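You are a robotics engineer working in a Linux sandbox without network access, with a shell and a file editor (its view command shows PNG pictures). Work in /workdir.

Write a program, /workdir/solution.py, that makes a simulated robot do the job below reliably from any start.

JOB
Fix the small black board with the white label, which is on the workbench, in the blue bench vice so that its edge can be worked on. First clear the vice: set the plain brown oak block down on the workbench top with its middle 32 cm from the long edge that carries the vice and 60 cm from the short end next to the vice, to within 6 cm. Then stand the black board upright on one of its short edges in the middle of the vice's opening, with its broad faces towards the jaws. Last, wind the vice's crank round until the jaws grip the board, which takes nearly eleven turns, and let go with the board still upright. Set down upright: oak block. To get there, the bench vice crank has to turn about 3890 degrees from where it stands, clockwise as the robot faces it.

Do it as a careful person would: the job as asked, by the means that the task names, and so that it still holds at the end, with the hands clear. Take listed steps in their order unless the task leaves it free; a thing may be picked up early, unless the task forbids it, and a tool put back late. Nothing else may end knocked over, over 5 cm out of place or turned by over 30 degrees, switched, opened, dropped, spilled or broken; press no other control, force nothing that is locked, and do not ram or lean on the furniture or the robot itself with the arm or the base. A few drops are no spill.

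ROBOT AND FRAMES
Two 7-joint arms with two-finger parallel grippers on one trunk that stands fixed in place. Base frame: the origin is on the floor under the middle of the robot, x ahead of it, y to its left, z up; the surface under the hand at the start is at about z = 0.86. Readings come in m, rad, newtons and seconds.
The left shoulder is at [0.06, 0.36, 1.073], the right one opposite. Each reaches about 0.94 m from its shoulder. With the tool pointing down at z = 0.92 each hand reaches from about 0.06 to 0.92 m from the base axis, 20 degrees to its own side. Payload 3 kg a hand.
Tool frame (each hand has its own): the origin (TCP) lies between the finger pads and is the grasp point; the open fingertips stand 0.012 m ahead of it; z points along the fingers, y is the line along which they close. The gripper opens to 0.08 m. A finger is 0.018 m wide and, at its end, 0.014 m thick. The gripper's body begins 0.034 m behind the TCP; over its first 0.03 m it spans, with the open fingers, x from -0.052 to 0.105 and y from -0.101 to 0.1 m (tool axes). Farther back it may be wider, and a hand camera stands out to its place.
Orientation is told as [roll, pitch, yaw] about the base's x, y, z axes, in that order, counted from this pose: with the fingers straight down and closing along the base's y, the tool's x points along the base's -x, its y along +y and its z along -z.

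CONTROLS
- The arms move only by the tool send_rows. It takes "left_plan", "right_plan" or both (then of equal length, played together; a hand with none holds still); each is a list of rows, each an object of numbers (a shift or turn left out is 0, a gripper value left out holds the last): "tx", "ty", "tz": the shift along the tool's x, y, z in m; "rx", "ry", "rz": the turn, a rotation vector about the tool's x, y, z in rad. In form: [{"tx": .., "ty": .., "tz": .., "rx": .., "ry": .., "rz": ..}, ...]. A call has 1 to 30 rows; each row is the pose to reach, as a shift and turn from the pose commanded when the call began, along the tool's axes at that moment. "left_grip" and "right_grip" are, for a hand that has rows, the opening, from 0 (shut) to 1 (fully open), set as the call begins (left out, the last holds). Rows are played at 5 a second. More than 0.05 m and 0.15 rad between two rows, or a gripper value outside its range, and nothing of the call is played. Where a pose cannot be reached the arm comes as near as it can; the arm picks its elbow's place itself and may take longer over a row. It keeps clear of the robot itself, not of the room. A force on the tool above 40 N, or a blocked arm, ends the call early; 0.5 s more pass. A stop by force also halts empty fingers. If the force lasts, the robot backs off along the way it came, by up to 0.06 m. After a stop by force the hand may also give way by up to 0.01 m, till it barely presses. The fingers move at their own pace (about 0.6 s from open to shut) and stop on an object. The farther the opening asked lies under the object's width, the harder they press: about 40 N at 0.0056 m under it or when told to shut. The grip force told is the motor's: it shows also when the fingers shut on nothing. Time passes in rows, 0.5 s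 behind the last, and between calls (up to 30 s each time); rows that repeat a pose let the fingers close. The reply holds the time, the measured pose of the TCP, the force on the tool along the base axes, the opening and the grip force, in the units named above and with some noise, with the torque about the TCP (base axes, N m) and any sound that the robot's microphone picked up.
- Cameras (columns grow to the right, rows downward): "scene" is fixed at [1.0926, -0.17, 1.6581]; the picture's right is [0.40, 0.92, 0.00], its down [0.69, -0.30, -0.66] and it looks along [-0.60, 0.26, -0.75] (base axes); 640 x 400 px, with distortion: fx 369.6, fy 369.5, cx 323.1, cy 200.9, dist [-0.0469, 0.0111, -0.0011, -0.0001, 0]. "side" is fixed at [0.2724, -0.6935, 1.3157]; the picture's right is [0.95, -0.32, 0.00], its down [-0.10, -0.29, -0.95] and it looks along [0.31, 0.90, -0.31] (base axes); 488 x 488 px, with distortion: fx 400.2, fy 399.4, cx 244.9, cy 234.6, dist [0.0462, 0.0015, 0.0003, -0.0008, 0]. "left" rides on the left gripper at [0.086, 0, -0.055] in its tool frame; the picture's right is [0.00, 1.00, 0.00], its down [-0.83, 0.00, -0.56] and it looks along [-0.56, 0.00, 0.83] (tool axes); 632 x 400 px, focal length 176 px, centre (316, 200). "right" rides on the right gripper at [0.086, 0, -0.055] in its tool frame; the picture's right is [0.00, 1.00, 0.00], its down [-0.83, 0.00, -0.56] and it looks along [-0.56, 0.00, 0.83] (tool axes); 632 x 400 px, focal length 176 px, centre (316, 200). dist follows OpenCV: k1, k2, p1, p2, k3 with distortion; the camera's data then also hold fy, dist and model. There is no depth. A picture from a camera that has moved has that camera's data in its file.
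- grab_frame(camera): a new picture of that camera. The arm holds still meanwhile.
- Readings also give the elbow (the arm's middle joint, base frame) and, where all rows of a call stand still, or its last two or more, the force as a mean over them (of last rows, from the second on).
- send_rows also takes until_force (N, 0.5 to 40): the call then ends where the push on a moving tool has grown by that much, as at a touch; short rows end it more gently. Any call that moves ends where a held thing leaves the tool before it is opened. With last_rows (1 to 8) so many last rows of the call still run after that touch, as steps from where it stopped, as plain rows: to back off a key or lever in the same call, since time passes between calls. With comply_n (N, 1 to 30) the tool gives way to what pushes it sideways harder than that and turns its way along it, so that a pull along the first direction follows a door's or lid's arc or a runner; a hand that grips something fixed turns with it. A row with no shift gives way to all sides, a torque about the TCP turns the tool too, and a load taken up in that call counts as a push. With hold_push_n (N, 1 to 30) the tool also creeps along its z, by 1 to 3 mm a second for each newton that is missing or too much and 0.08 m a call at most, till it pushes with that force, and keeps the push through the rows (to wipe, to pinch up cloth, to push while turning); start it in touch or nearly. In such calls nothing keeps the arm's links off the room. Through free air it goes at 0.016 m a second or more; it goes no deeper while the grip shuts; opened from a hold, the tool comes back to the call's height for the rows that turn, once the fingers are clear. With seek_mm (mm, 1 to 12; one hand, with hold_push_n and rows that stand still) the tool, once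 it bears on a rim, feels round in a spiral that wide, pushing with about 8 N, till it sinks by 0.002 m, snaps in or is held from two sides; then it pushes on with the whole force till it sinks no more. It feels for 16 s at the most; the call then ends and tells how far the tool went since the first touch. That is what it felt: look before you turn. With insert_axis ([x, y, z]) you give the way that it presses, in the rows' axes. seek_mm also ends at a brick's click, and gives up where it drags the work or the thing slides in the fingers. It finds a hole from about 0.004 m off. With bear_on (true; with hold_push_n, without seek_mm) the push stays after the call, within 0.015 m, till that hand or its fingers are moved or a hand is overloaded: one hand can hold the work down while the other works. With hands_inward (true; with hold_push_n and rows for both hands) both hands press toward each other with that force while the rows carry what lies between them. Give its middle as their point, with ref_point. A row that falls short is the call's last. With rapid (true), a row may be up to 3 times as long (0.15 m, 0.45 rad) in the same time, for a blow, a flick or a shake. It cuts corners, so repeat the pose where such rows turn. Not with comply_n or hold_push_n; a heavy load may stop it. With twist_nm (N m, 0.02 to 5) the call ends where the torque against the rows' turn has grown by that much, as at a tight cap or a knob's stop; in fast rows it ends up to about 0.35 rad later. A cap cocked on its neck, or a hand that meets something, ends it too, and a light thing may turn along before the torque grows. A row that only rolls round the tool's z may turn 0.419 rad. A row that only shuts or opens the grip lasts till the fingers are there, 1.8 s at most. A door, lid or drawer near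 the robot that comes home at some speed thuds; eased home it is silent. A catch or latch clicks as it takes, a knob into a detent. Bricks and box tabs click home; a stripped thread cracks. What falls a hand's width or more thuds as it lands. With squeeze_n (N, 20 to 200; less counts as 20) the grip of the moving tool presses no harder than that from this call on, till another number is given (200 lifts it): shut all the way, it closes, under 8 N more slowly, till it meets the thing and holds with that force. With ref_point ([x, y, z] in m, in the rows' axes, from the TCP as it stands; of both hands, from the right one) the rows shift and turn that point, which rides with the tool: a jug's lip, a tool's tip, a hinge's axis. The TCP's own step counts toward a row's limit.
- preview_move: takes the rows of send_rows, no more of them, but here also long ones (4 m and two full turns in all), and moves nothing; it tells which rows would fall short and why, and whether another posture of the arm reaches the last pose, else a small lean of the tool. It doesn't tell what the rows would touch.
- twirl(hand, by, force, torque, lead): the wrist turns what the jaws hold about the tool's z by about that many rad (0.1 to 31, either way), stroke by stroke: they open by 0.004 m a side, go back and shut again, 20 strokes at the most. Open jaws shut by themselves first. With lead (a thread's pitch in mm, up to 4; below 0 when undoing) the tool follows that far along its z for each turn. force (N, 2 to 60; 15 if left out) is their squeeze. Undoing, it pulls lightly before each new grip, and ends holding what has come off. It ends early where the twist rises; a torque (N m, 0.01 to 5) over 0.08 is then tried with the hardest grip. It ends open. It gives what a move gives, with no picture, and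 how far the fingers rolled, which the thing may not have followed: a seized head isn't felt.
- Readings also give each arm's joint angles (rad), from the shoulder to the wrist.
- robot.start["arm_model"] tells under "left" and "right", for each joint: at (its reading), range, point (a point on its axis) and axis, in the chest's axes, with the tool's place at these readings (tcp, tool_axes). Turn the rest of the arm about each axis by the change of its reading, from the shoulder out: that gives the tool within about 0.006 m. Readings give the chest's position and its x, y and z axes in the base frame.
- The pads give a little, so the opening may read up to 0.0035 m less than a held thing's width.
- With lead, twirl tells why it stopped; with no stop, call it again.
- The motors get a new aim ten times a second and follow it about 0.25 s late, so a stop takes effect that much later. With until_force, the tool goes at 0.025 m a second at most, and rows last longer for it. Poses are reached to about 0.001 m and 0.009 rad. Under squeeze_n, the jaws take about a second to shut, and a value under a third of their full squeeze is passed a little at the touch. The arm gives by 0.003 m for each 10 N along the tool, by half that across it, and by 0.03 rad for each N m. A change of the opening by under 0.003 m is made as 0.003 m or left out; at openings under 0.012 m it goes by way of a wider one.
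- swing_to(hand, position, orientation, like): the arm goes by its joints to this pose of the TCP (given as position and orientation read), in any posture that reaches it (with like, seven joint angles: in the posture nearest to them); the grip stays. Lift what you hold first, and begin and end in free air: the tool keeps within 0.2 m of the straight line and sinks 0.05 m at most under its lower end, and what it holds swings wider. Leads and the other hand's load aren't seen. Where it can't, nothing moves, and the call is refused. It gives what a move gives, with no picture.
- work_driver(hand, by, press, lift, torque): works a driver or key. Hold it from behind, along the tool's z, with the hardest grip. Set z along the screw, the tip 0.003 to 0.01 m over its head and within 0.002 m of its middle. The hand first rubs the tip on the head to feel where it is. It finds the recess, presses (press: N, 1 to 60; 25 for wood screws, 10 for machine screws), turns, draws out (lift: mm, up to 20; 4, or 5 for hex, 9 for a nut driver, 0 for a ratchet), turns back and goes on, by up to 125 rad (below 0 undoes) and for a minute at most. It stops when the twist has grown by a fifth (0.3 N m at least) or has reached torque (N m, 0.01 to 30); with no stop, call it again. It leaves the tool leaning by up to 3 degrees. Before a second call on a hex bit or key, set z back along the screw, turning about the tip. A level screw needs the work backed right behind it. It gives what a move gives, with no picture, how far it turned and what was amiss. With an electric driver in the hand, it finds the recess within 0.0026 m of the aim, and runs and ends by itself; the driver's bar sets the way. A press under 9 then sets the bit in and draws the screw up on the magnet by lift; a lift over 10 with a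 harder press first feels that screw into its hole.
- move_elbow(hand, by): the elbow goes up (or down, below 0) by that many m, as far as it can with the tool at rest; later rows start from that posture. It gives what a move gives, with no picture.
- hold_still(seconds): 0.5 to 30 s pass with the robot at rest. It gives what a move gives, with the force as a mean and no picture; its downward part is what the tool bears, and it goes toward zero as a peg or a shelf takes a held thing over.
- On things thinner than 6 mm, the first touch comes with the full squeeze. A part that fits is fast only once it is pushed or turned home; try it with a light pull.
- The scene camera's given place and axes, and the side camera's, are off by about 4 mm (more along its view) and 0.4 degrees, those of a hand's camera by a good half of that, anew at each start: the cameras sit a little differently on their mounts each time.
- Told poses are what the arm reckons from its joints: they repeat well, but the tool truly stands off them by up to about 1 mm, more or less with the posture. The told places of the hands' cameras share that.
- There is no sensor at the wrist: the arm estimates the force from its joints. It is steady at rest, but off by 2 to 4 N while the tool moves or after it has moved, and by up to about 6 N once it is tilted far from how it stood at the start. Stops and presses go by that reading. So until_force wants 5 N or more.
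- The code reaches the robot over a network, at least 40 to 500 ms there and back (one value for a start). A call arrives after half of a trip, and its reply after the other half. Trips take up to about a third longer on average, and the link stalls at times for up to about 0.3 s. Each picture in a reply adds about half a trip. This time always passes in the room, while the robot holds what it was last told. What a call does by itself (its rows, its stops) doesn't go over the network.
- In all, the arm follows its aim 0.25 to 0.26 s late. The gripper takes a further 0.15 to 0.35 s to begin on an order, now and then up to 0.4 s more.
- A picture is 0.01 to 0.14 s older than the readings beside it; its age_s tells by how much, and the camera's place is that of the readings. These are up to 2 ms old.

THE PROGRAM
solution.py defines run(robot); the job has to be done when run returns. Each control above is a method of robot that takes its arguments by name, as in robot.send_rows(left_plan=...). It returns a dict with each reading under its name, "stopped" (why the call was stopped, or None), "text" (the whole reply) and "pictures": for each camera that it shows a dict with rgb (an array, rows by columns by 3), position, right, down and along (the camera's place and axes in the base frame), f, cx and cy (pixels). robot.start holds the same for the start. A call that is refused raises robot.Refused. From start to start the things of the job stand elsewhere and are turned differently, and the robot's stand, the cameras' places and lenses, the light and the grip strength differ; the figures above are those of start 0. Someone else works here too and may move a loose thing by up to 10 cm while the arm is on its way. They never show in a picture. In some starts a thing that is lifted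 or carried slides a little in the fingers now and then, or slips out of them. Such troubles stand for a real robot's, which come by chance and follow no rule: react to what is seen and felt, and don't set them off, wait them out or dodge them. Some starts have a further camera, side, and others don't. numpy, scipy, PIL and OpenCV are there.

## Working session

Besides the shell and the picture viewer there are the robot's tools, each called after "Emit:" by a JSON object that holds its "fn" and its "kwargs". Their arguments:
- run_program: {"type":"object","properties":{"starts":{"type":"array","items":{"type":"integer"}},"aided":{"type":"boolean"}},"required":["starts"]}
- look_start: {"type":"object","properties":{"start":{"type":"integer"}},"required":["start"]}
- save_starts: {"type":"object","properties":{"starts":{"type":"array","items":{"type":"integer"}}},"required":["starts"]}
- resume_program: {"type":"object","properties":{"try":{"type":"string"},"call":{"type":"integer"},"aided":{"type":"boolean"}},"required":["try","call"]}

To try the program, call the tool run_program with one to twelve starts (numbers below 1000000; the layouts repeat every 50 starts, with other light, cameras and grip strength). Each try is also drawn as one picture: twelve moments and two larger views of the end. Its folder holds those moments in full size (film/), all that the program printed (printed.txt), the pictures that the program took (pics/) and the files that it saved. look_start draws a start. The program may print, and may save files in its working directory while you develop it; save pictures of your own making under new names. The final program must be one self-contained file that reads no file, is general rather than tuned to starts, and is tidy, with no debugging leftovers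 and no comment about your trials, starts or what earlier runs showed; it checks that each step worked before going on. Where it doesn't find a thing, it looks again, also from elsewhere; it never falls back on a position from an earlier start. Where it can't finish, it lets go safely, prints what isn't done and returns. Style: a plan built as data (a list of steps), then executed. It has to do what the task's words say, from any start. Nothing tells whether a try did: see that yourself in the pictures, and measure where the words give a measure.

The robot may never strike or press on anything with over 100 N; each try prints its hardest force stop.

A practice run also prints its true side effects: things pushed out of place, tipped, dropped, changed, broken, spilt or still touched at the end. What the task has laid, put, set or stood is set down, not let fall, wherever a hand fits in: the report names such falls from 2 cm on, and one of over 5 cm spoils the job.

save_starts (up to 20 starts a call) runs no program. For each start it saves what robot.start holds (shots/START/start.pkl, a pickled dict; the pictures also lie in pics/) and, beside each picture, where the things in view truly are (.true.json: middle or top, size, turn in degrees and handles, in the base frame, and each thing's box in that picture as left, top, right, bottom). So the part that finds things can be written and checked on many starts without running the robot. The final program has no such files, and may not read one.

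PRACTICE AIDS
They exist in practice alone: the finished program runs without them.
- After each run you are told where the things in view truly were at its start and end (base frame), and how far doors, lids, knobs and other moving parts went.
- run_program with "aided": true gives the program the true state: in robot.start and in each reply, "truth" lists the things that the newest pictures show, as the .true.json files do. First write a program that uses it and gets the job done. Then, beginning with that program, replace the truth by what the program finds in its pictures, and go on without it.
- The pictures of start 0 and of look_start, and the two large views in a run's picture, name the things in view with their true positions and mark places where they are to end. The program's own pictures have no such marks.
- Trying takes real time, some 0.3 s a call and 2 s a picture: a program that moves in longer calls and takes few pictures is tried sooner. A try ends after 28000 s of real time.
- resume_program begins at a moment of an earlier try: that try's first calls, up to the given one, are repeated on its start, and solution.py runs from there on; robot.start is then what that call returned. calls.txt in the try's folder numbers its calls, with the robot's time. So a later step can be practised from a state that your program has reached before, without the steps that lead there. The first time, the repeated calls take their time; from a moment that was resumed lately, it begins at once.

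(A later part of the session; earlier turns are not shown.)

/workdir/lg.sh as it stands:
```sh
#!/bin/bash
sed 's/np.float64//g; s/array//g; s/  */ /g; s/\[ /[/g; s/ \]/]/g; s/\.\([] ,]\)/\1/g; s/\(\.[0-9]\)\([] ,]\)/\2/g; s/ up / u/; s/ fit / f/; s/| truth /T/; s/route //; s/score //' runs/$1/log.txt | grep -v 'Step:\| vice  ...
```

Emit:
{"fn": "run_program", "kwargs": {"starts": [27,28,29,30,31,32], "aided": true}}

```text
start 27: the program crashed; ended at 1146 s after 479 calls; force stops 0; side effects: vice block tipped; picture: runs/014_start27/film.png
truly, at the start (base frame, m): oak block for the vice middle [0.59, 0.27, 1.01], turned 0.0 degrees; assembly bench middle [0.82, -0.6, 0.43], turned 0.0 degrees; finish sample middle [0.697, 0.124, 0.868], turned -161.0 degrees; vice throat top [0.59, 0.27, 0.93], turned 0.0 degrees; bench vice crank middle [0.428, 0.226, 0.9], turned to 0.0 degrees (shut 0.0, open 4680.0); bench vice moving jaw middle [0.529, 0.27, 0.939], slid to 0.0 (shut 0.0, open 0.078); drawer side with dowels first dowel middle [0.59, -0.31, 0.901], slid to 0.0 (shut 0.0, open 0.016); drawer side with dowels second dowel middle [0.71, -0.31, 0.901], slid to 0.0 (shut 0.0, open 0.016); drawer side with dowels middle [0.65, -0.31, 0.875], turned 0.0 degrees
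truly, at the end (base frame, m): oak block for the vice middle [0.748, -0.132, 0.91], turned 180.0 degrees; assembly bench middle [0.82, -0.6, 0.43], turned 0.0 degrees; finish sample middle [0.697, 0.124, 0.868], turned -161.0 degrees; vice throat top [0.59, 0.27, 0.93], turned 0.0 degrees; bench vice crank middle [0.428, 0.226, 0.9], turned to 0.0 degrees (shut 0.0, open 4680.0); drawer side with dowels second dowel middle [0.71, -0.31, 0.901], slid to 0.0 (shut 0.0, open 0.016); drawer side with dowels middle [0.65, -0.31, 0.875], turned 0.0 degrees; drawer side with dowels first dowel middle [0.59, -0.31, 0.901], slid to 0.0 (shut 0.0, open 0.016); tape measure middle [0.88, -0.37, 0.893], turned 20.0 degrees; rubber mallet middle [1.03, -0.029, 0.889], turned 90.0 degrees; spring clamp middle [1.012, -0.388, 0.872], turned 60.0 degrees; batten with started nails third nail middle [0.75, -0.565, 0.913], slid to 0.0 (shut 0.0, open 0.02)
truly, parts that move: bench vice crank turns from 0 (shut) to 4680 (open) degrees: 0 at the start, 0 to 0 on the way, 0 at the end; bench vice moving jaw slides from 0 (shut) to 78 (open) mm: 0 at the start, 0 to 0 on the way, 0 at the end; drawer side with dowels first dowel slides from 0 (shut) to 16 (open) mm: 0 at the start, 0 to 0 on the way, 0 at the end; drawer side with dowels second dowel slides from 0 (shut) to 16 (open) mm: 0 at the start, 0 to 0 on the way, 0 at the end; batten with started nails first nail slides from 0 (shut) to 20 (open) mm: 0 at the start, 0 to 0 on the way, 0 at the end; batten with started nails second nail slides from 0 (shut) to 20 (open) mm: 0 at the start, 0 to 0 on the way, 0 at the end; batten with started nails third nail slides from 0 (shut) to 20 (open) mm: 0 at the start, 0 to 0 on the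 way, 0 at the end; first bar clamp spindle slides from 0 (shut) to 20 (open) mm: 0 at the start, 0 to 0 on the way, 0 at the end
Traceback (most recent call last):
  File "solution.py", line 1580, in run
    pending[0].action(job)
    ~~~~~~~~~~~~~~~~~^^^^^
  File "solution.py", line 1357, in move_oak
    self.set_aside("oak block", [LIES[0], LIES[1], LIES[1] @ SYMMETRIES[1]])
    ~~~~~~~~~~~~~~^^^^^^^^^^^^^^^^^^^^^^^^^^^^^^^^^^^^^^^^^^^^^^^^^^^^^^^^^^
  File "solution.py", line 1292, in set_aside
    return self.carry(thing, route)
           ~~~~~~~~~~^^^^^^^^^^^^^^
  File "solution.py", line 1691, in carry
    return _carry(self, thing, route)
  File "solution.py", line 1215, in carry
    self.take(arm, thing, grasp, route.opening, width_in(carry.hold, box))
    ~~~~~~~~~^^^^^^^^^^^^^^^^^^^^^^^^^^^^^^^^^^^^^^^^^^^^^^^^^^^^^^^^^^^^^
  File "solution.py", line 1239, in take
    arm.move(above(grasp, 0.065), opening=opening)
    ~~~~~~~~^^^^^^^^^^^^^^^^^^^^^^^^^^^^^^^^^^^^^^
  File "solution.py", line 1696, in move
    if not thing or len(keys) < 5: return _move(self, *keys, **k)
                                          ~~~~~^^^^^^^^^^^^^^^^^^
  File "solution.py", line 339, in move
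    stopped = self.play(densify([self.aim, *keys], step, ROW_TURN), **options)
  File "solution.py", line 1676, in play
    r = _play(self, poses, *a, **k); j = DEV['job']
  File "solution.py", line 331, in play
    stopped = self.call("send_rows", **{f"{self.name}_plan": rows}, **options)["stopped"]
              ~~~~~~~~~^^^^^^^^^^^^^^^^^^^^^^^^^^^^^^^^^^^^^^^^^^^^^^^^^^^^^^^
  File "solution.py", line 1605, in call
    if DEV['k'] > 90 or any(t['centre'][2] < 0.8 for n, t in DEV['all'].items() if n in NAMES.values()): log('CAP'); raise SystemError('cap')
                                                                                                                     ^^^^^^^^^^^^^^^^^^^^^^^^
SystemError: cap

start 28: the program ran to its end; ended at 415 s after 193 calls; force stops 0; side effects: sample was dropped, not set down; vice block was dropped, not set down; picture: runs/014_start28/film.png
truly, at the start (base frame, m): oak block for the vice middle [0.59, 0.22, 1.01], turned 0.0 degrees; assembly bench middle [0.82, -0.65, 0.43], turned 0.0 degrees; finish sample middle [0.594, -0.184, 0.868], turned -44.0 degrees; vice throat top [0.59, 0.22, 0.93], turned 0.0 degrees; bench vice crank middle [0.428, 0.176, 0.9], turned to 0.0 degrees (shut 0.0, open 4680.0); bench vice moving jaw middle [0.529, 0.22, 0.939], slid to 0.0 (shut 0.0, open 0.078); drawer side with dowels first dowel middle [0.59, -0.36, 0.901], slid to 0.0 (shut 0.0, open 0.016)
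truly, at the end (base frame, m): oak block for the vice middle [0.816, -0.201, 0.89], turned 0.0 degrees; assembly bench middle [0.82, -0.65, 0.43], turned 0.0 degrees; finish sample middle [0.59, 0.22, 0.98], turned -90.0 degrees; vice throat top [0.59, 0.22, 0.93], turned 0.0 degrees; bench vice crank middle [0.428, 0.176, 0.9], turned to 0.0 degrees (shut 0.0, open 4680.0); bench vice moving jaw middle [0.529, 0.22, 0.939], slid to 0.0 (shut 0.0, open 0.078)
truly, parts that move: bench vice crank turns from 0 (shut) to 4680 (open) degrees: 0 at the start, 0 to 0 on the way, 0 at the end; bench vice moving jaw slides from 0 (shut) to 78 (open) mm: 0 at the start, 0 to 0 on the way, 0 at the end; drawer side with dowels first dowel slides from 0 (shut) to 16 (open) mm: 0 at the start, 0 to 0 on the way, 0 at the end; batten with started nails first nail slides from 0 (shut) to 20 (open) mm: 0 at the start, 0 to 0 on the way, 0 at the end; batten with started nails second nail slides from 0 (shut) to 20 (open) mm: 0 at the start, 0 to 0 on the way, 0 at the end; drawer side with dowels second dowel slides from 0 (shut) to 16 (open) mm: 0 at the start, 0 to 0 on the way, 0 at the end; batten with started nails third nail slides from 0 (shut) to 20 (open) mm: 0 at the start, 0 to 0 on the way, 0 at the end; first bar clamp spindle slides from 0 (shut) to 20 (open) mm: 0 at the start, 0 to 0 on the way, 0 at the end
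The board stands gripped in the vice, an

start 29: the program crashed; ended at 774 s after 391 calls; force stops 0; side effects: vice block tipped; vice block was dropped, not set down; oak block for the vice was let fall 14 cm into its place; picture: runs/014_start29/film.png
truly, at the start (base frame, m): oak block for the vice middle [0.608, -0.226, 1.01], turned -45.0 degrees; assembly bench middle [0.156, -1.004, 0.43], turned -45.0 degrees; finish sample middle [0.783, -0.43, 0.868], turned 34.0 degrees; vice throat top [0.608, -0.226, 0.93], turned -45.0 degrees; bench vice crank middle [0.463, -0.143, 0.9], turned to 0.0 degrees (shut 0.0, open 4680.0); bench vice moving jaw middle [0.565, -0.183, 0.939], slid to 0.0 (shut 0.0, open 0.078); drawer side with dowels second dowel middle [0.283, -0.721, 0.901], slid to 0.0 (shut 0.0, open 0.016)
truly, at the end (base frame, m): oak block for the vice middle [0.441, -0.407, 0.89], turned -86.0 degrees; assembly bench middle [0.156, -1.004, 0.43], turned -45.0 degrees; finish sample middle [0.783, -0.43, 0.868], turned 34.0 degrees; vice throat top [0.608, -0.226, 0.93], turned -45.0 degrees; bench vice crank middle [0.463, -0.143, 0.9], turned to 0.0 degrees (shut 0.0, open 4680.0); bench vice moving jaw middle [0.565, -0.183, 0.939], slid to 0.0 (shut 0.0, open 0.078); drawer side with dowels first dowel middle [0.198, -0.636, 0.901], slid to 0.0 (shut 0.0, open 0.016); drawer side with dowels second dowel middle [0.283, -0.721, 0.901], slid to 0.0 (shut 0.0, open 0.016); drawer side with dowels middle [0.241, -0.679, 0.875], turned -45.0 degrees
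truly, parts that move: bench vice crank turns from 0 (shut) to 4680 (open) degrees: 0 at the start, 0 to 0 on the way, 0 at the end; bench vice moving jaw slides from 0 (shut) to 78 (open) mm: 0 at the start, 0 to 0 on the way, 0 at the end; drawer side with dowels second dowel slides from 0 (shut) to 16 (open) mm: 0 at the start, 0 to 0 on the way, 0 at the end; drawer side with dowels first dowel slides from 0 (shut) to 16 (open) mm: 0 at the start, 0 to 0 on the way, 0 at the end
Traceback (most recent call last):
  File "solution.py", line 1580, in run
    pending[0].action(job)
    ~~~~~~~~~~~~~~~~~^^^^^
  File "solution.py", line 1364, in move_oak
    self.tell_top()
    ~~~~~~~~~~~~~^^
  File "solution.py", line 1373, in tell_top
    view = self.view(place(oak @ shift(z=OAK.half[2])), 0.21, side, tilt)
  File "solution.py", line 1112, in view
    return self.sight.look(self.enter(self.planner.best_route(options)).name)
                           ~~~~~~~~~~^^^^^^^^^^^^^^^^^^^^^^^^^^^^^^^^^^
  File "solution.py", line 1672, in enter
    return _enter(self, route, *a)
  File "solution.py", line 1099, in enter
    self.swing(route.arm, route.posture, route.keys[0])
    ~~~~~~~~~~^^^^^^^^^^^^^^^^^^^^^^^^^^^^^^^^^^^^^^^^^
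  File "solution.py", line 1088, in swing
    arm.swing(posture, pose)
    ~~~~~~~~~^^^^^^^^^^^^^^^
  File "solution.py", line 357, in swing
    stopped = self.call("swing_to", hand=self.name, position=place(goal).tolist(),
              ~~~~~~~~~^^^^^^^^^^^^^^^^^^^^^^^^^^^^^^^^^^^^^^^^^^^^^^^^^^^^^^^^^^^
  File "solution.py", line 1605, in call
    if DEV['k'] > 90 or any(t['centre'][2] < 0.8 for n, t in DEV['all'].items() if n in NAMES.values()): log('CAP'); raise SystemError('cap')
                                                                                                                     ^^^^^^^^^^^^^^^^^^^^^^^^
SystemError: cap

start 30: the program crashed; ended at 654 s after 255 calls; force stops 0; side effects: sample on the floor; picture: runs/014_start30/film.png
truly, at the start (base frame, m): oak block for the vice middle [0.59, 0.22, 1.01], turned 0.0 degrees; assembly bench middle [0.82, -0.65, 0.43], turned 0.0 degrees; finish sample middle [0.862, 0.289, 0.868], turned 125.0 degrees; vice throat top [0.59, 0.22, 0.93], turned 0.0 degrees; bench vice crank middle [0.428, 0.176, 0.9], turned to 0.0 degrees (shut 0.0, open 4680.0); bench vice moving jaw middle [0.529, 0.22, 0.939], slid to 0.0 (shut 0.0, open 0.078); drawer side with dowels first dowel middle [0.59, -0.36, 0.901], slid to 0.0 (shut 0.0, open 0.016); drawer side with dowels middle [0.65, -0.36, 0.875], turned 0.0 degrees; drawer side with dowels second dowel middle [0.71, -0.36, 0.901], slid to 0.0 (shut 0.0, open 0.016)
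truly, at the end (base frame, m): oak block for the vice middle [0.82, -0.201, 0.89], turned -44.0 degrees; assembly bench middle [0.82, -0.65, 0.43], turned 0.0 degrees; finish sample middle [0.036, -0.506, 0.111], turned 48.0 degrees; vice throat top [0.59, 0.22, 0.93], turned 0.0 degrees; bench vice crank middle [0.428, 0.176, 0.9], turned to 0.0 degrees (shut 0.0, open 4680.0); bench vice moving jaw middle [0.529, 0.22, 0.939], slid to 0.0 (shut 0.0, open 0.078)
truly, parts that move: bench vice crank turns from 0 (shut) to 4680 (open) degrees: 0 at the start, 0 to 0 on the way, 0 at the end; bench vice moving jaw slides from 0 (shut) to 78 (open) mm: 0 at the start, 0 to 0 on the way, 0 at the end; drawer side with dowels first dowel slides from 0 (shut) to 16 (open) mm: 0 at the start, 0 to 0 on the way, 0 at the end; drawer side with dowels second dowel slides from 0 (shut) to 16 (open) mm: 0 at the start, 0 to 0 on the way, 0 at the end; batten with started nails first nail slides from 0 (shut) to 20 (open) mm: 0 at the start, 0 to 0 on the way, 0 at the end; batten with started nails second nail slides from 0 (shut) to 20 (open) mm: 0 at the start, 0 to 0 on the way, 0 at the end; first bar clamp spindle slides from 0 (shut) to 20 (open) mm: 0 at the start, 0 to 0 on the way, 0 at the end; first bar clamp sliding jaw slides from 0 (shut) to 160 (open) mm: -0 at the start, -0 to -0 on the way, -0 at the end
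Traceback (most recent call last):
  File "solution.py", line 1580, in run
    pending[0].action(job)
    ~~~~~~~~~~~~~~~~~^^^^^
  File "solution.py", line 1411, in stand_board
    self.carry("black board", route)
    ~~~~~~~~~~^^^^^^^^^^^^^^^^^^^^^^
  File "solution.py", line 1691, in carry
    return _carry(self, thing, route)
  File "solution.py", line 1219, in carry
    arm.move(*way[1:], step=0.025)
    ~~~~~~~~^^^^^^^^^^^^^^^^^^^^^^
  File "solution.py", line 1705, in move
    self.grip(FULL_OPENING); self.grip(0.0)
                             ~~~~~~~~~^^^^^
  File "solution.py", line 353, in grip
    self.play([self.aim] * 4, opening, **options)
    ~~~~~~~~~^^^^^^^^^^^^^^^^^^^^^^^^^^^^^^^^^^^^
  File "solution.py", line 1676, in play
    r = _play(self, poses, *a, **k); j = DEV['job']
  File "solution.py", line 331, in play
    stopped = self.call("send_rows", **{f"{self.name}_plan": rows}, **options)["stopped"]
              ~~~~~~~~~^^^^^^^^^^^^^^^^^^^^^^^^^^^^^^^^^^^^^^^^^^^^^^^^^^^^^^^
  File "solution.py", line 1605, in call
    if DEV['k'] > 90 or any(t['centre'][2] < 0.8 for n, t in DEV['all'].items() if n in NAMES.values()): log('CAP'); raise SystemError('cap')
                                                                                                                     ^^^^^^^^^^^^^^^^^^^^^^^^
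SystemError: cap

start 31: the program ran to its end; ended at 407 s after 166 calls; force stops 0; side effects: sample was dropped, not set down; vice block was dropped, not set down; picture: runs/014_start31/film.png
truly, at the start (base frame, m): oak block for the vice middle [0.59, 0.22, 1.01], turned 0.0 degrees; assembly bench middle [0.82, -0.65, 0.43], turned 0.0 degrees; finish sample middle [0.704, -0.185, 0.868], turned -122.0 degrees; vice throat top [0.59, 0.22, 0.93], turned 0.0 degrees; bench vice crank middle [0.428, 0.176, 0.9], turned to 0.0 degrees (shut 0.0, open 4680.0); bench vice moving jaw middle [0.529, 0.22, 0.939], slid to 0.0 (shut 0.0, open 0.078); drawer side with dowels first dowel middle [0.59, -0.36, 0.901], slid to 0.0 (shut 0.0, open 0.016); drawer side with dowels middle [0.65, -0.36, 0.875], turned 0.0 degrees; drawer side with dowels second dowel middle [0.71, -0.36, 0.901], slid to 0.0 (shut 0.0, open 0.016)
truly, at the end (base frame, m): oak block for the vice middle [0.836, -0.217, 0.89], turned 0.0 degrees; assembly bench middle [0.82, -0.65, 0.43], turned 0.0 degrees; finish sample middle [0.589, 0.221, 0.98], turned 90.0 degrees; vice throat top [0.59, 0.22, 0.93], turned 0.0 degrees; bench vice crank middle [0.428, 0.176, 0.9], turned to 0.0 degrees (shut 0.0, open 4680.0); bench vice moving jaw middle [0.529, 0.22, 0.939], slid to 0.0 (shut 0.0, open 0.078)
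truly, parts that move: bench vice crank turns from 0 (shut) to 4680 (open) degrees: 0 at the start, 0 to 0 on the way, 0 at the end; bench vice moving jaw slides from 0 (shut) to 78 (open) mm: 0 at the start, 0 to 0 on the way, 0 at the end; drawer side with dowels first dowel slides from 0 (shut) to 16 (open) mm: 0 at the start, 0 to 0 on the way, 0 at the end; drawer side with dowels second dowel slides from 0 (shut) to 16 (open) mm: 0 at the start, 0 to 0 on the way, 0 at the end; batten with started nails first nail slides from 0 (shut) to 20 (open) mm: 0 at the start, 0 to 0 on the way, 0 at the end; batten with started nails second nail slides from 0 (shut) to 20 (open) mm: 0 at the start, 0 to 0 on the way, 0 at the end; batten with started nails third nail slides from 0 (shut) to 20 (open) mm: 0 at the start, 0 to 0 on the way, 0 at the end; first bar clamp spindle slides from 0 (shut) to 20 (open) mm: 0 at the start, 0 to 0 on the way, 0 at the end
The board stands gripped in the vice, an

start 32: the program ran to its end; ended at 648 s after 293 calls; force stops 0; side effects: vice block was dropped, not set down; sample was dropped, not set down; picture: runs/014_start32/film.png
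truly, at the start (base frame, m): oak block for the vice middle [0.59, 0.27, 1.01], turned 0.0 degrees; assembly bench middle [0.82, -0.6, 0.43], turned 0.0 degrees; finish sample middle [0.788, 0.312, 0.868], turned -83.0 degrees; vice throat top [0.59, 0.27, 0.93], turned 0.0 degrees; bench vice crank middle [0.428, 0.226, 0.9], turned to 0.0 degrees (shut 0.0, open 4680.0); bench vice moving jaw middle [0.529, 0.27, 0.939], slid to 0.0 (shut 0.0, open 0.078); drawer side with dowels first dowel middle [0.59, -0.31, 0.901], slid to 0.0 (shut 0.0, open 0.016)
truly, at the end (base frame, m): oak block for the vice middle [0.818, -0.149, 0.89], turned 90.0 degrees; assembly bench middle [0.82, -0.6, 0.43], turned 0.0 degrees; finish sample middle [0.586, 0.271, 0.98], turned 90.0 degrees; vice throat top [0.59, 0.27, 0.93], turned 0.0 degrees; bench vice crank middle [0.428, 0.226, 0.9], turned to 0.0 degrees (shut 0.0, open 4680.0); bench vice moving jaw middle [0.529, 0.27, 0.939], slid to 0.0 (shut 0.0, open 0.078)
truly, parts that move: bench vice crank turns from 0 (shut) to 4680 (open) degrees: 0 at the start, 0 to 0 on the way, 0 at the end; bench vice moving jaw slides from 0 (shut) to 78 (open) mm: 0 at the start, 0 to 0 on the way, 0 at the end; drawer side with dowels first dowel slides from 0 (shut) to 16 (open) mm: 0 at the start, 0 to 0 on the way, 0 at the end; batten with started nails first nail slides from 0 (shut) to 20 (open) mm: 0 at the start, 0 to 0 on the way, 0 at the end; batten with started nails second nail slides from 0 (shut) to 20 (open) mm: 0 at the start, 0 to 0 on the way, 0 at the end; drawer side with dowels second dowel slides from 0 (shut) to 16 (open) mm: 0 at the start, 0 to 0 on the way, 0 at the end; first bar clamp spindle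 slides from 0 (shut) to 20 (open) mm: 0 at the start, 0 to 0 on the way, 0 at the end; first bar clamp sliding jaw slides from 0 (shut) to 160 (open) mm: -0 at the start, -0 to -0 on the way, -0 at the end
The board stands gripped in the vice, an
```

```bash
cd /workdir; W=105 ./lg.sh 014_start27 4 44; echo; W=105 ./lg.sh 014_start29 4 32; echo; W=105 ./lg.sh 014_start30 | tail -8
```

```text
 18 find2 g4 bla [106 -146 8] u[0 0 1] f0.56 T[107 -146 8] tilt 0 err 0 dyaw 0.1
 24 find3 g5 bla [106 -146 8] u[0 0 1] f0.53 T[107 -146 8] tilt 0 err 1 dyaw -0.3
 24 carry/carry left -0.47 (([214, -404, 30]), -45)
 37 check g6 oak [1 -0 150] u[0 0 1] f0.73 T[0 0 150] tilt 0 err 1 dyaw 0.5
 51 DROP oak block [123 -21 200]
 67 find1 g7 oak [374 -33 22] u[0 1 0] f0.77 T[374 -31 22] tilt 90 err 2 
 71 find2 g8 oak [374 -32 22] u[0 1 0] f0.78 T[374 -31 22] tilt 90 err 1 
 76 grain g9 25 u0 tilt 90
 83 grain g10 -22 u-0 tilt 90
 83 Trouble: no arm has a clear way to the oak block
 90 find1 g11 oak [374 -32 22] u[0 1 0] f0.77 T[374 -31 22] tilt 90 err 2 
 93 find2 g12 oak [374 -32 22] u[0 1 0] f0.79 T[374 -31 22] tilt 90 err 1 
 97 grain g13 -23 u0 tilt 90
 104 grain g14 13 u-0 tilt 90
 104 Trouble: no arm has a clear way to the oak block
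 113 find1 g15 oak [374 -32 22] u[0 1 0] f0.77 T[374 -31 22] tilt 90 err 1 
 116 find2 g16 oak [374 -32 22] u[0 1 0] f0.79 T[374 -31 22] tilt 90 err 1 
 122 grain g17 27 u0 tilt 90
 129 grain g18 -24 u-0 tilt 90
 129 Trouble: no arm has a clear way to the oak block
 136 find1 g19 oak [374 -32 22] u[0 1 0] f0.79 T[374 -31 22] tilt 90 err 1 
 139 find2 g20 oak [373 -32 22] u[0 1 0] f0.79 T[374 -31 22] tilt 90 err 1 
 145 grain g21 20 u0 tilt 90
 154 grain g22 -32 u-0 tilt 90
 154 slide/set_aside left -0.75 [[[354, -67, 10], [335, -101, 10]], 3.49, -0.79, 0]
 165 check g23 oak [373 -30 22] u[0 1 0] f0.68 T[374 -31 22] tilt 90 err 1 
 186 find1 g24 oak [342 -89 22] u[0 1 0] f0.73 T[343 -88 22] tilt 90 err 1 
 189 find2 g25 oak [344 -88 22] u[0 1 0] f0.78 T[343 -88 22] tilt 90 err 1 
 193 grain g26 0 u0 tilt 90
 196 grain g27 3 u-0 tilt 90
 196 slide/set_aside left 0.06 [[[317, -120, 10], [290, -151, 10]], 3.14, -0.63, 0]
 204 check g28 oak [342 -86 22] u[0 -1 -0] f0.68 T[343 -88 22] tilt 90 err 1 
 228 find1 g29 oak [302 -141 22] u[-0 1 0] f0.76 T[301 -142 22] tilt 90 err 1 
 244 find2 g30 oak [302 -142 22] u[0 1 0] f0.77 T[301 -142 22] tilt 90 err 1 
 257 grain g31 -15 u0 tilt 90
 267 grain g32 12 u-0 tilt 90
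 267 slide/set_aside left 0.16 [[[274, -172, 10], [245, -202, 10]], 5.93, 0.44, 0]
 273 check g33 oak [301 -142 22] u[0 -1 -0] f0.83 T[301 -142 22] tilt 90 err 1 
 292 find1 g34 oak [255 -191 22] u[-0 1 0] f0.75 T[255 -190 22] tilt 90 err 1 
 303 find2 g35 oak [255 -190 22] u[-0 1 0] f0.78 T[255 -190 22] tilt 90 err 0 
 307 grain g36 -17 u0 tilt 90

 17 find2 g4 bla [266 -19 8] u[0 0 1] f0.57 T[268 -20 8] tilt 0 err 1 dyaw -0.2
 23 find3 g5 bla [267 -20 8] u[0 0 1] f0.55 T[268 -20 8] tilt 0 err 1 dyaw 0.1
 23 carry/carry right 0.21 (([228, -422, 30]), -1)
 42 check g6 oak [3 0 150] u[0 0 1] f0.65 T[0 0 150] tilt 0 err 3 dyaw 0.2
 56 DROP oak block [27 -67 200]
 70 find1 g7 oak [8 -247 30] u[0 0 1] f0.75 T[24 -67 193] tilt 0 (old) err 242 BIG dyaw -39.2
 73 grain g8 -22 u1 tilt 0
 73 carry/carry right 0.05 (([108, -252, 50]), -36)
 80 check g9 oak [8 -248 30] u[0 0 -1] f0.65 T[24 -67 193] tilt 0 (old) err 243 BIG dyaw -39.7
 88 Trouble: the fingers did not come down freely round the oak block
 96 find1 g10 oak [8 -247 30] u[0 0 1] f0.68 T[8 -247 30] tilt 180 err 0 
 98 grain g11 -18 u1 tilt 180
 98 carry/carry right 0.06 (([108, -252, 50]), -35)
 106 check g12 oak [8 -248 30] u[-0 0 -1] f0.65 T[8 -247 30] tilt 180 err 0 
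 113 Trouble: the fingers did not come down freely round the oak block
 121 find1 g13 oak [8 -247 30] u[0 0 1] f0.67 T[8 -247 30] tilt 180 err 0 
 123 grain g14 -12 u1 tilt 180
 123 carry/carry right 0.05 (([108, -252, 50]), -35)
 131 check g15 oak [8 -247 30] u[-0 0 -1] f0.65 T[8 -247 30] tilt 180 err 0 
 138 Trouble: the fingers did not come down freely round the oak block
 146 find1 g16 oak [7 -247 30] u[0 0 1] f0.66 T[8 -247 30] tilt 180 (old) err 0 
 148 grain g17 -18 u1 tilt 180
 148 carry/carry right 0.06 (([108, -252, 50]), -34)
 156 check g18 oak [8 -247 30] u[0 0 -1] f0.66 T[8 -247 30] tilt 180 (old) err 0 
 163 Trouble: the fingers did not come down freely round the oak block
 171 find1 g19 oak [8 -247 30] u[0 0 1] f0.68 T[8 -247 30] tilt 180 err 0 
 174 grain g20 -20 u1 tilt 180
 174 carry/carry right 0.05 (([108, -252, 50]), -35)
 181 check g21 oak [8 -247 30] u[0 0 -1] f0.65 T[8 -247 30] tilt 180 err 0 

 589 slide/stand_board right 0.16 [[[123, -168, 8], [111, -202, 8]], 5.93, 0.26, 0]
 613 check g41 bla [132 -133 8] u[0 0 1] f0.76 T[133 -134 8] tilt 0 err 0 dyaw -0.4
 630 find1 g42 bla [115 -199 8] u[0 0 1] f0.79 T[113 -201 8] tilt 0 err 2 dyaw -0.2
 630 carry/carry right -0.16 (([0, 0, 120]), 84)
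 635 check g43 bla [113 -200 8] u[0 0 1] f0.89 T[113 -201 8] tilt 0 err 1 dyaw -0.2
 652 DROP black board [33 -56 229]
 654 stop right [34 -56 229] 0.0799 ['heard: thud, thud']
 654 CAP
```

```bash
cd /workdir && W=100 ./lg.sh 014_start27 45 200 | grep -v 'find1\|grain' | head -48; cat dev/t_plan.py | head -50; cat /tmp/b.py
```

```text
 317 slide/set_aside left 0.19 [[[228, -221, 10], [201, -252, 10]], 5.59, 0.26, 0]
 325 check g38 oak [254 -190 22] u[-0 -1 -0] f0.80 T[255 -190 22] tilt 90 err 1 
 355 find2 g40 oak [207 -245 22] u[0 1 0] f0.79 T[208 -245 22] tilt 90 err 1 
 369 carry/carry right -0.20 (([111, -402, 50]), -107)
 382 check g43 oak [207 -246 22] u[0 -1 -0] f0.67 T[208 -245 22] tilt 90 err 2 
 407 set down 1 mm above
 412 check g44 oak [111 -400 50] u[-1 -0 0] f0.85 T[111 -401 50] tilt 90 err 1 
 427 carry/carry right 0.23 (([156, -452, 50]), 1)
 451 check g47 oak [111 -401 50] u[-1 -0 0] f0.79 T[111 -401 50] tilt 90 err 0 
 472 set down 0 mm above
 476 check g48 oak [155 -450 50] u[-1 -0 0] f0.74 T[156 -451 50] tilt 90 err 0 
 493 carry/carry right 0.23 (([156, -452, 50]), 0)
 513 check g51 oak [155 -450 50] u[-1 -0 0] f0.75 T[156 -451 50] tilt 90 err 0 
 535 set down -0 mm above
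 540 check g52 oak [156 -451 50] u[-1 -0 0] f0.73 T[157 -451 50] tilt 90 err 1 
 555 carry/carry right 0.23 (([156, -402, 50]), 0)
 577 check g55 oak [157 -451 50] u[-1 -0 0] f0.74 T[157 -451 50] tilt 90 err 0 
 599 set down 0 mm above
 604 check g56 oak [157 -400 50] u[-1 -0 0] f0.75 T[157 -399 50] tilt 90 err 1 
 620 carry/carry right 0.23 (([156, -402, 50]), 0)
 641 check g59 oak [157 -399 50] u[-1 -0 0] f0.77 T[157 -399 50] tilt 90 err 1 
 661 set down -0 mm above
 666 check g60 oak [156 -401 50] u[-1 -0 0] f0.75 T[156 -401 50] tilt 90 err 0 
 681 carry/carry right 0.23 (([156, -402, 50]), 0)
 703 check g63 oak [156 -401 50] u[-1 -0 0] f0.76 T[156 -401 50] tilt 90 err 0 
 723 set down 0 mm above
 728 check g64 oak [156 -401 50] u[-1 -0 0] f0.75 T[157 -402 50] tilt 90 err 0 
 744 carry/carry right 0.23 (([156, -402, 50]), 0)
 765 check g67 oak [156 -401 50] u[-1 -0 0] f0.76 T[157 -402 50] tilt 90 err 0 
 786 set down -0 mm above
 791 check g68 oak [156 -401 50] u[-1 -0 0] f0.74 T[157 -402 50] tilt 90 err 0 
 807 carry/carry right 0.23 (([156, -402, 50]), 1)
 828 check g71 oak [156 -401 50] u[-1 -0 0] f0.76 T[157 -402 50] tilt 90 err 0 
 849 set down 0 mm above
 854 check g72 oak [156 -401 50] u[-1 -0 0] f0.75 T[157 -401 50] tilt 90 err 0 
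 870 carry/carry right 0.23 (([156, -402, 50]), 0)
 893 check g75 oak [157 -400 50] u[-1 -0 0] f0.76 T[157 -401 50] tilt 90 err 0 
 913 set down 0 mm above
 918 check g76 oak [157 -401 50] u[-1 -0 0] f0.75 T[157 -402 50] tilt 90 err 0 
 936 carry/carry right 0.23 (([156, -402, 50]), 0)
 956 check g79 oak [157 -401 50] u[-1 -0 0] f0.76 T[157 -402 50] tilt 90 err 0 
 976 set down -0 mm above
 980 check g80 oak [157 -402 50] u[-1 -0 0] f0.75 T[157 -402 50] tilt 90 err 0 
 998 carry/carry right 0.23 (([156, -402, 50]), 1)
1020 check g83 oak [156 -402 50] u[-1 -0 0] f0.76 T[157 -402 50] tilt 90 err 0 
1042 set down -0 mm above
1046 check g84 oak [155 -402 50] u[-1 -0 0] f0.74 T[156 -402 50] tilt 90 err 0 
1063 carry/carry right 0.23 (([156, -402, 50]), 0)
import sys; sys.path.insert(0,'/workdir/dev')
from data import *
def job_for(i,board=None,oak=None):
    s,T=cm.load(i); V=cm.vframe(T)
    class Rb: start={**s,'pictures':{}}
    j=Job(Rb); j.note_vice(V); j.bench=Bench(V,-0.09,0.18); j.planner.boxes.update(bench=j.bench.box)
    j.note('black board',cm.bframe(T['finish sample']) if board is None else V@board); j.note('oak block',V@(shift(0,0,0.15) if oak is None else oak))
    j.oak_goal=j.bench.points([(0.32,0.6)],0.03)[0]
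    j.planner.boxes['drawer']=Box.spanning((-0.05,0.17),(-0.625,-0.535),(0,0.05)).at(V)
    j.planner.boxes['mallet']=Box.spanning((0.40,0.48),(-0.42,-0.10),(0,0.058)).at(V)
    return j,V
def simulate(j,V,most=8):
    out=[]
    def carry(thing,r):
        g=inverse(V)@r.detail.goal; sl=[round(np.degrees(np.arccos(-k[2,2]))) for k in (r.keys[1],r.keys[-2])]
        out.append('%s %s %.2f sl%s spin%d ->%s%s'%(thing[:3],r.arm.name[0],r.score,sl,r.detail.spin/DEG,(100*place(g)).round().astype(int),'' if abs(g[2,2])>.9 else 'E' if abs(g[2,0])>.9 else 'S')); j.note(thing,r.detail.goal)
    def slide(thing,r):
        way=r.detail[0]; out.append('%s %s %.2f ->%s'%('SLIDE' if r.opening else 'DRAG',r.arm.name[0],r.score,(100*place(inverse(V)@way[-1]))[:2].round().astype(int)))
        j.note(thing,up(way[-1],0.86+THINGS[thing].half[2]-way[-1][2,3]))
    j.carry,j.slide=carry,slide
    for _ in range(most):
        try:
            if not j.oak_is_placed(): j.move_oak()
            elif not j.board_is_standing(): j.stand_board()
            else: return True,' | '.join(out)
        except Trouble as t: out.append('FAIL '+str(t)); break
    return False,' | '.join(out)
if __name__=='__main__':
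    for i in map(int,sys.argv[1:]):
        t=time.time(); print(i,*simulate(*job_for(i)),'%.0fs'%(time.time()-t),flush=True)
import sys; sys.path.insert(0,'/workdir/dev')
from t_plan import *
oak=level((0.23,-0.42,0.03),0)
B={'lean in':shift(0.006,-0.003,0.105)@turn(Y,-35*DEG),'lean in2':shift(-0.006,0.003,0.105)@turn(Y,35*DEG),'edge':level((0.126,-0.102,0.035),26*DEG)@LIES[2],
 'edge2':level((0.0,-0.10,0.035),5*DEG)@LIES[2],'end':level((0.05,-0.11,0.05),80*DEG)@LIES[1],'leanout':shift(0.05,-0.085,0.045)@turn(Z,90*DEG)@turn(Y,-55*DEG),
 'foot':shift(0.03,-0.10,0.015)@turn(Z,90*DEG)@turn(Y,-9*DEG),'ontop':level((0.0,0.0,0.128),10*DEG),'flat in':level((0,-0.01,0.078),90*DEG),'edge in':level((0.01,0,0.105),80*DEG)@LIES[2]}
for i in map(int,sys.argv[1:]):
    for n,b in B.items():
        t=time.time(); print(i,n,*simulate(*job_for(i,b,oak),most=4),'%.0fs'%(time.time()-t),flush=True)
```

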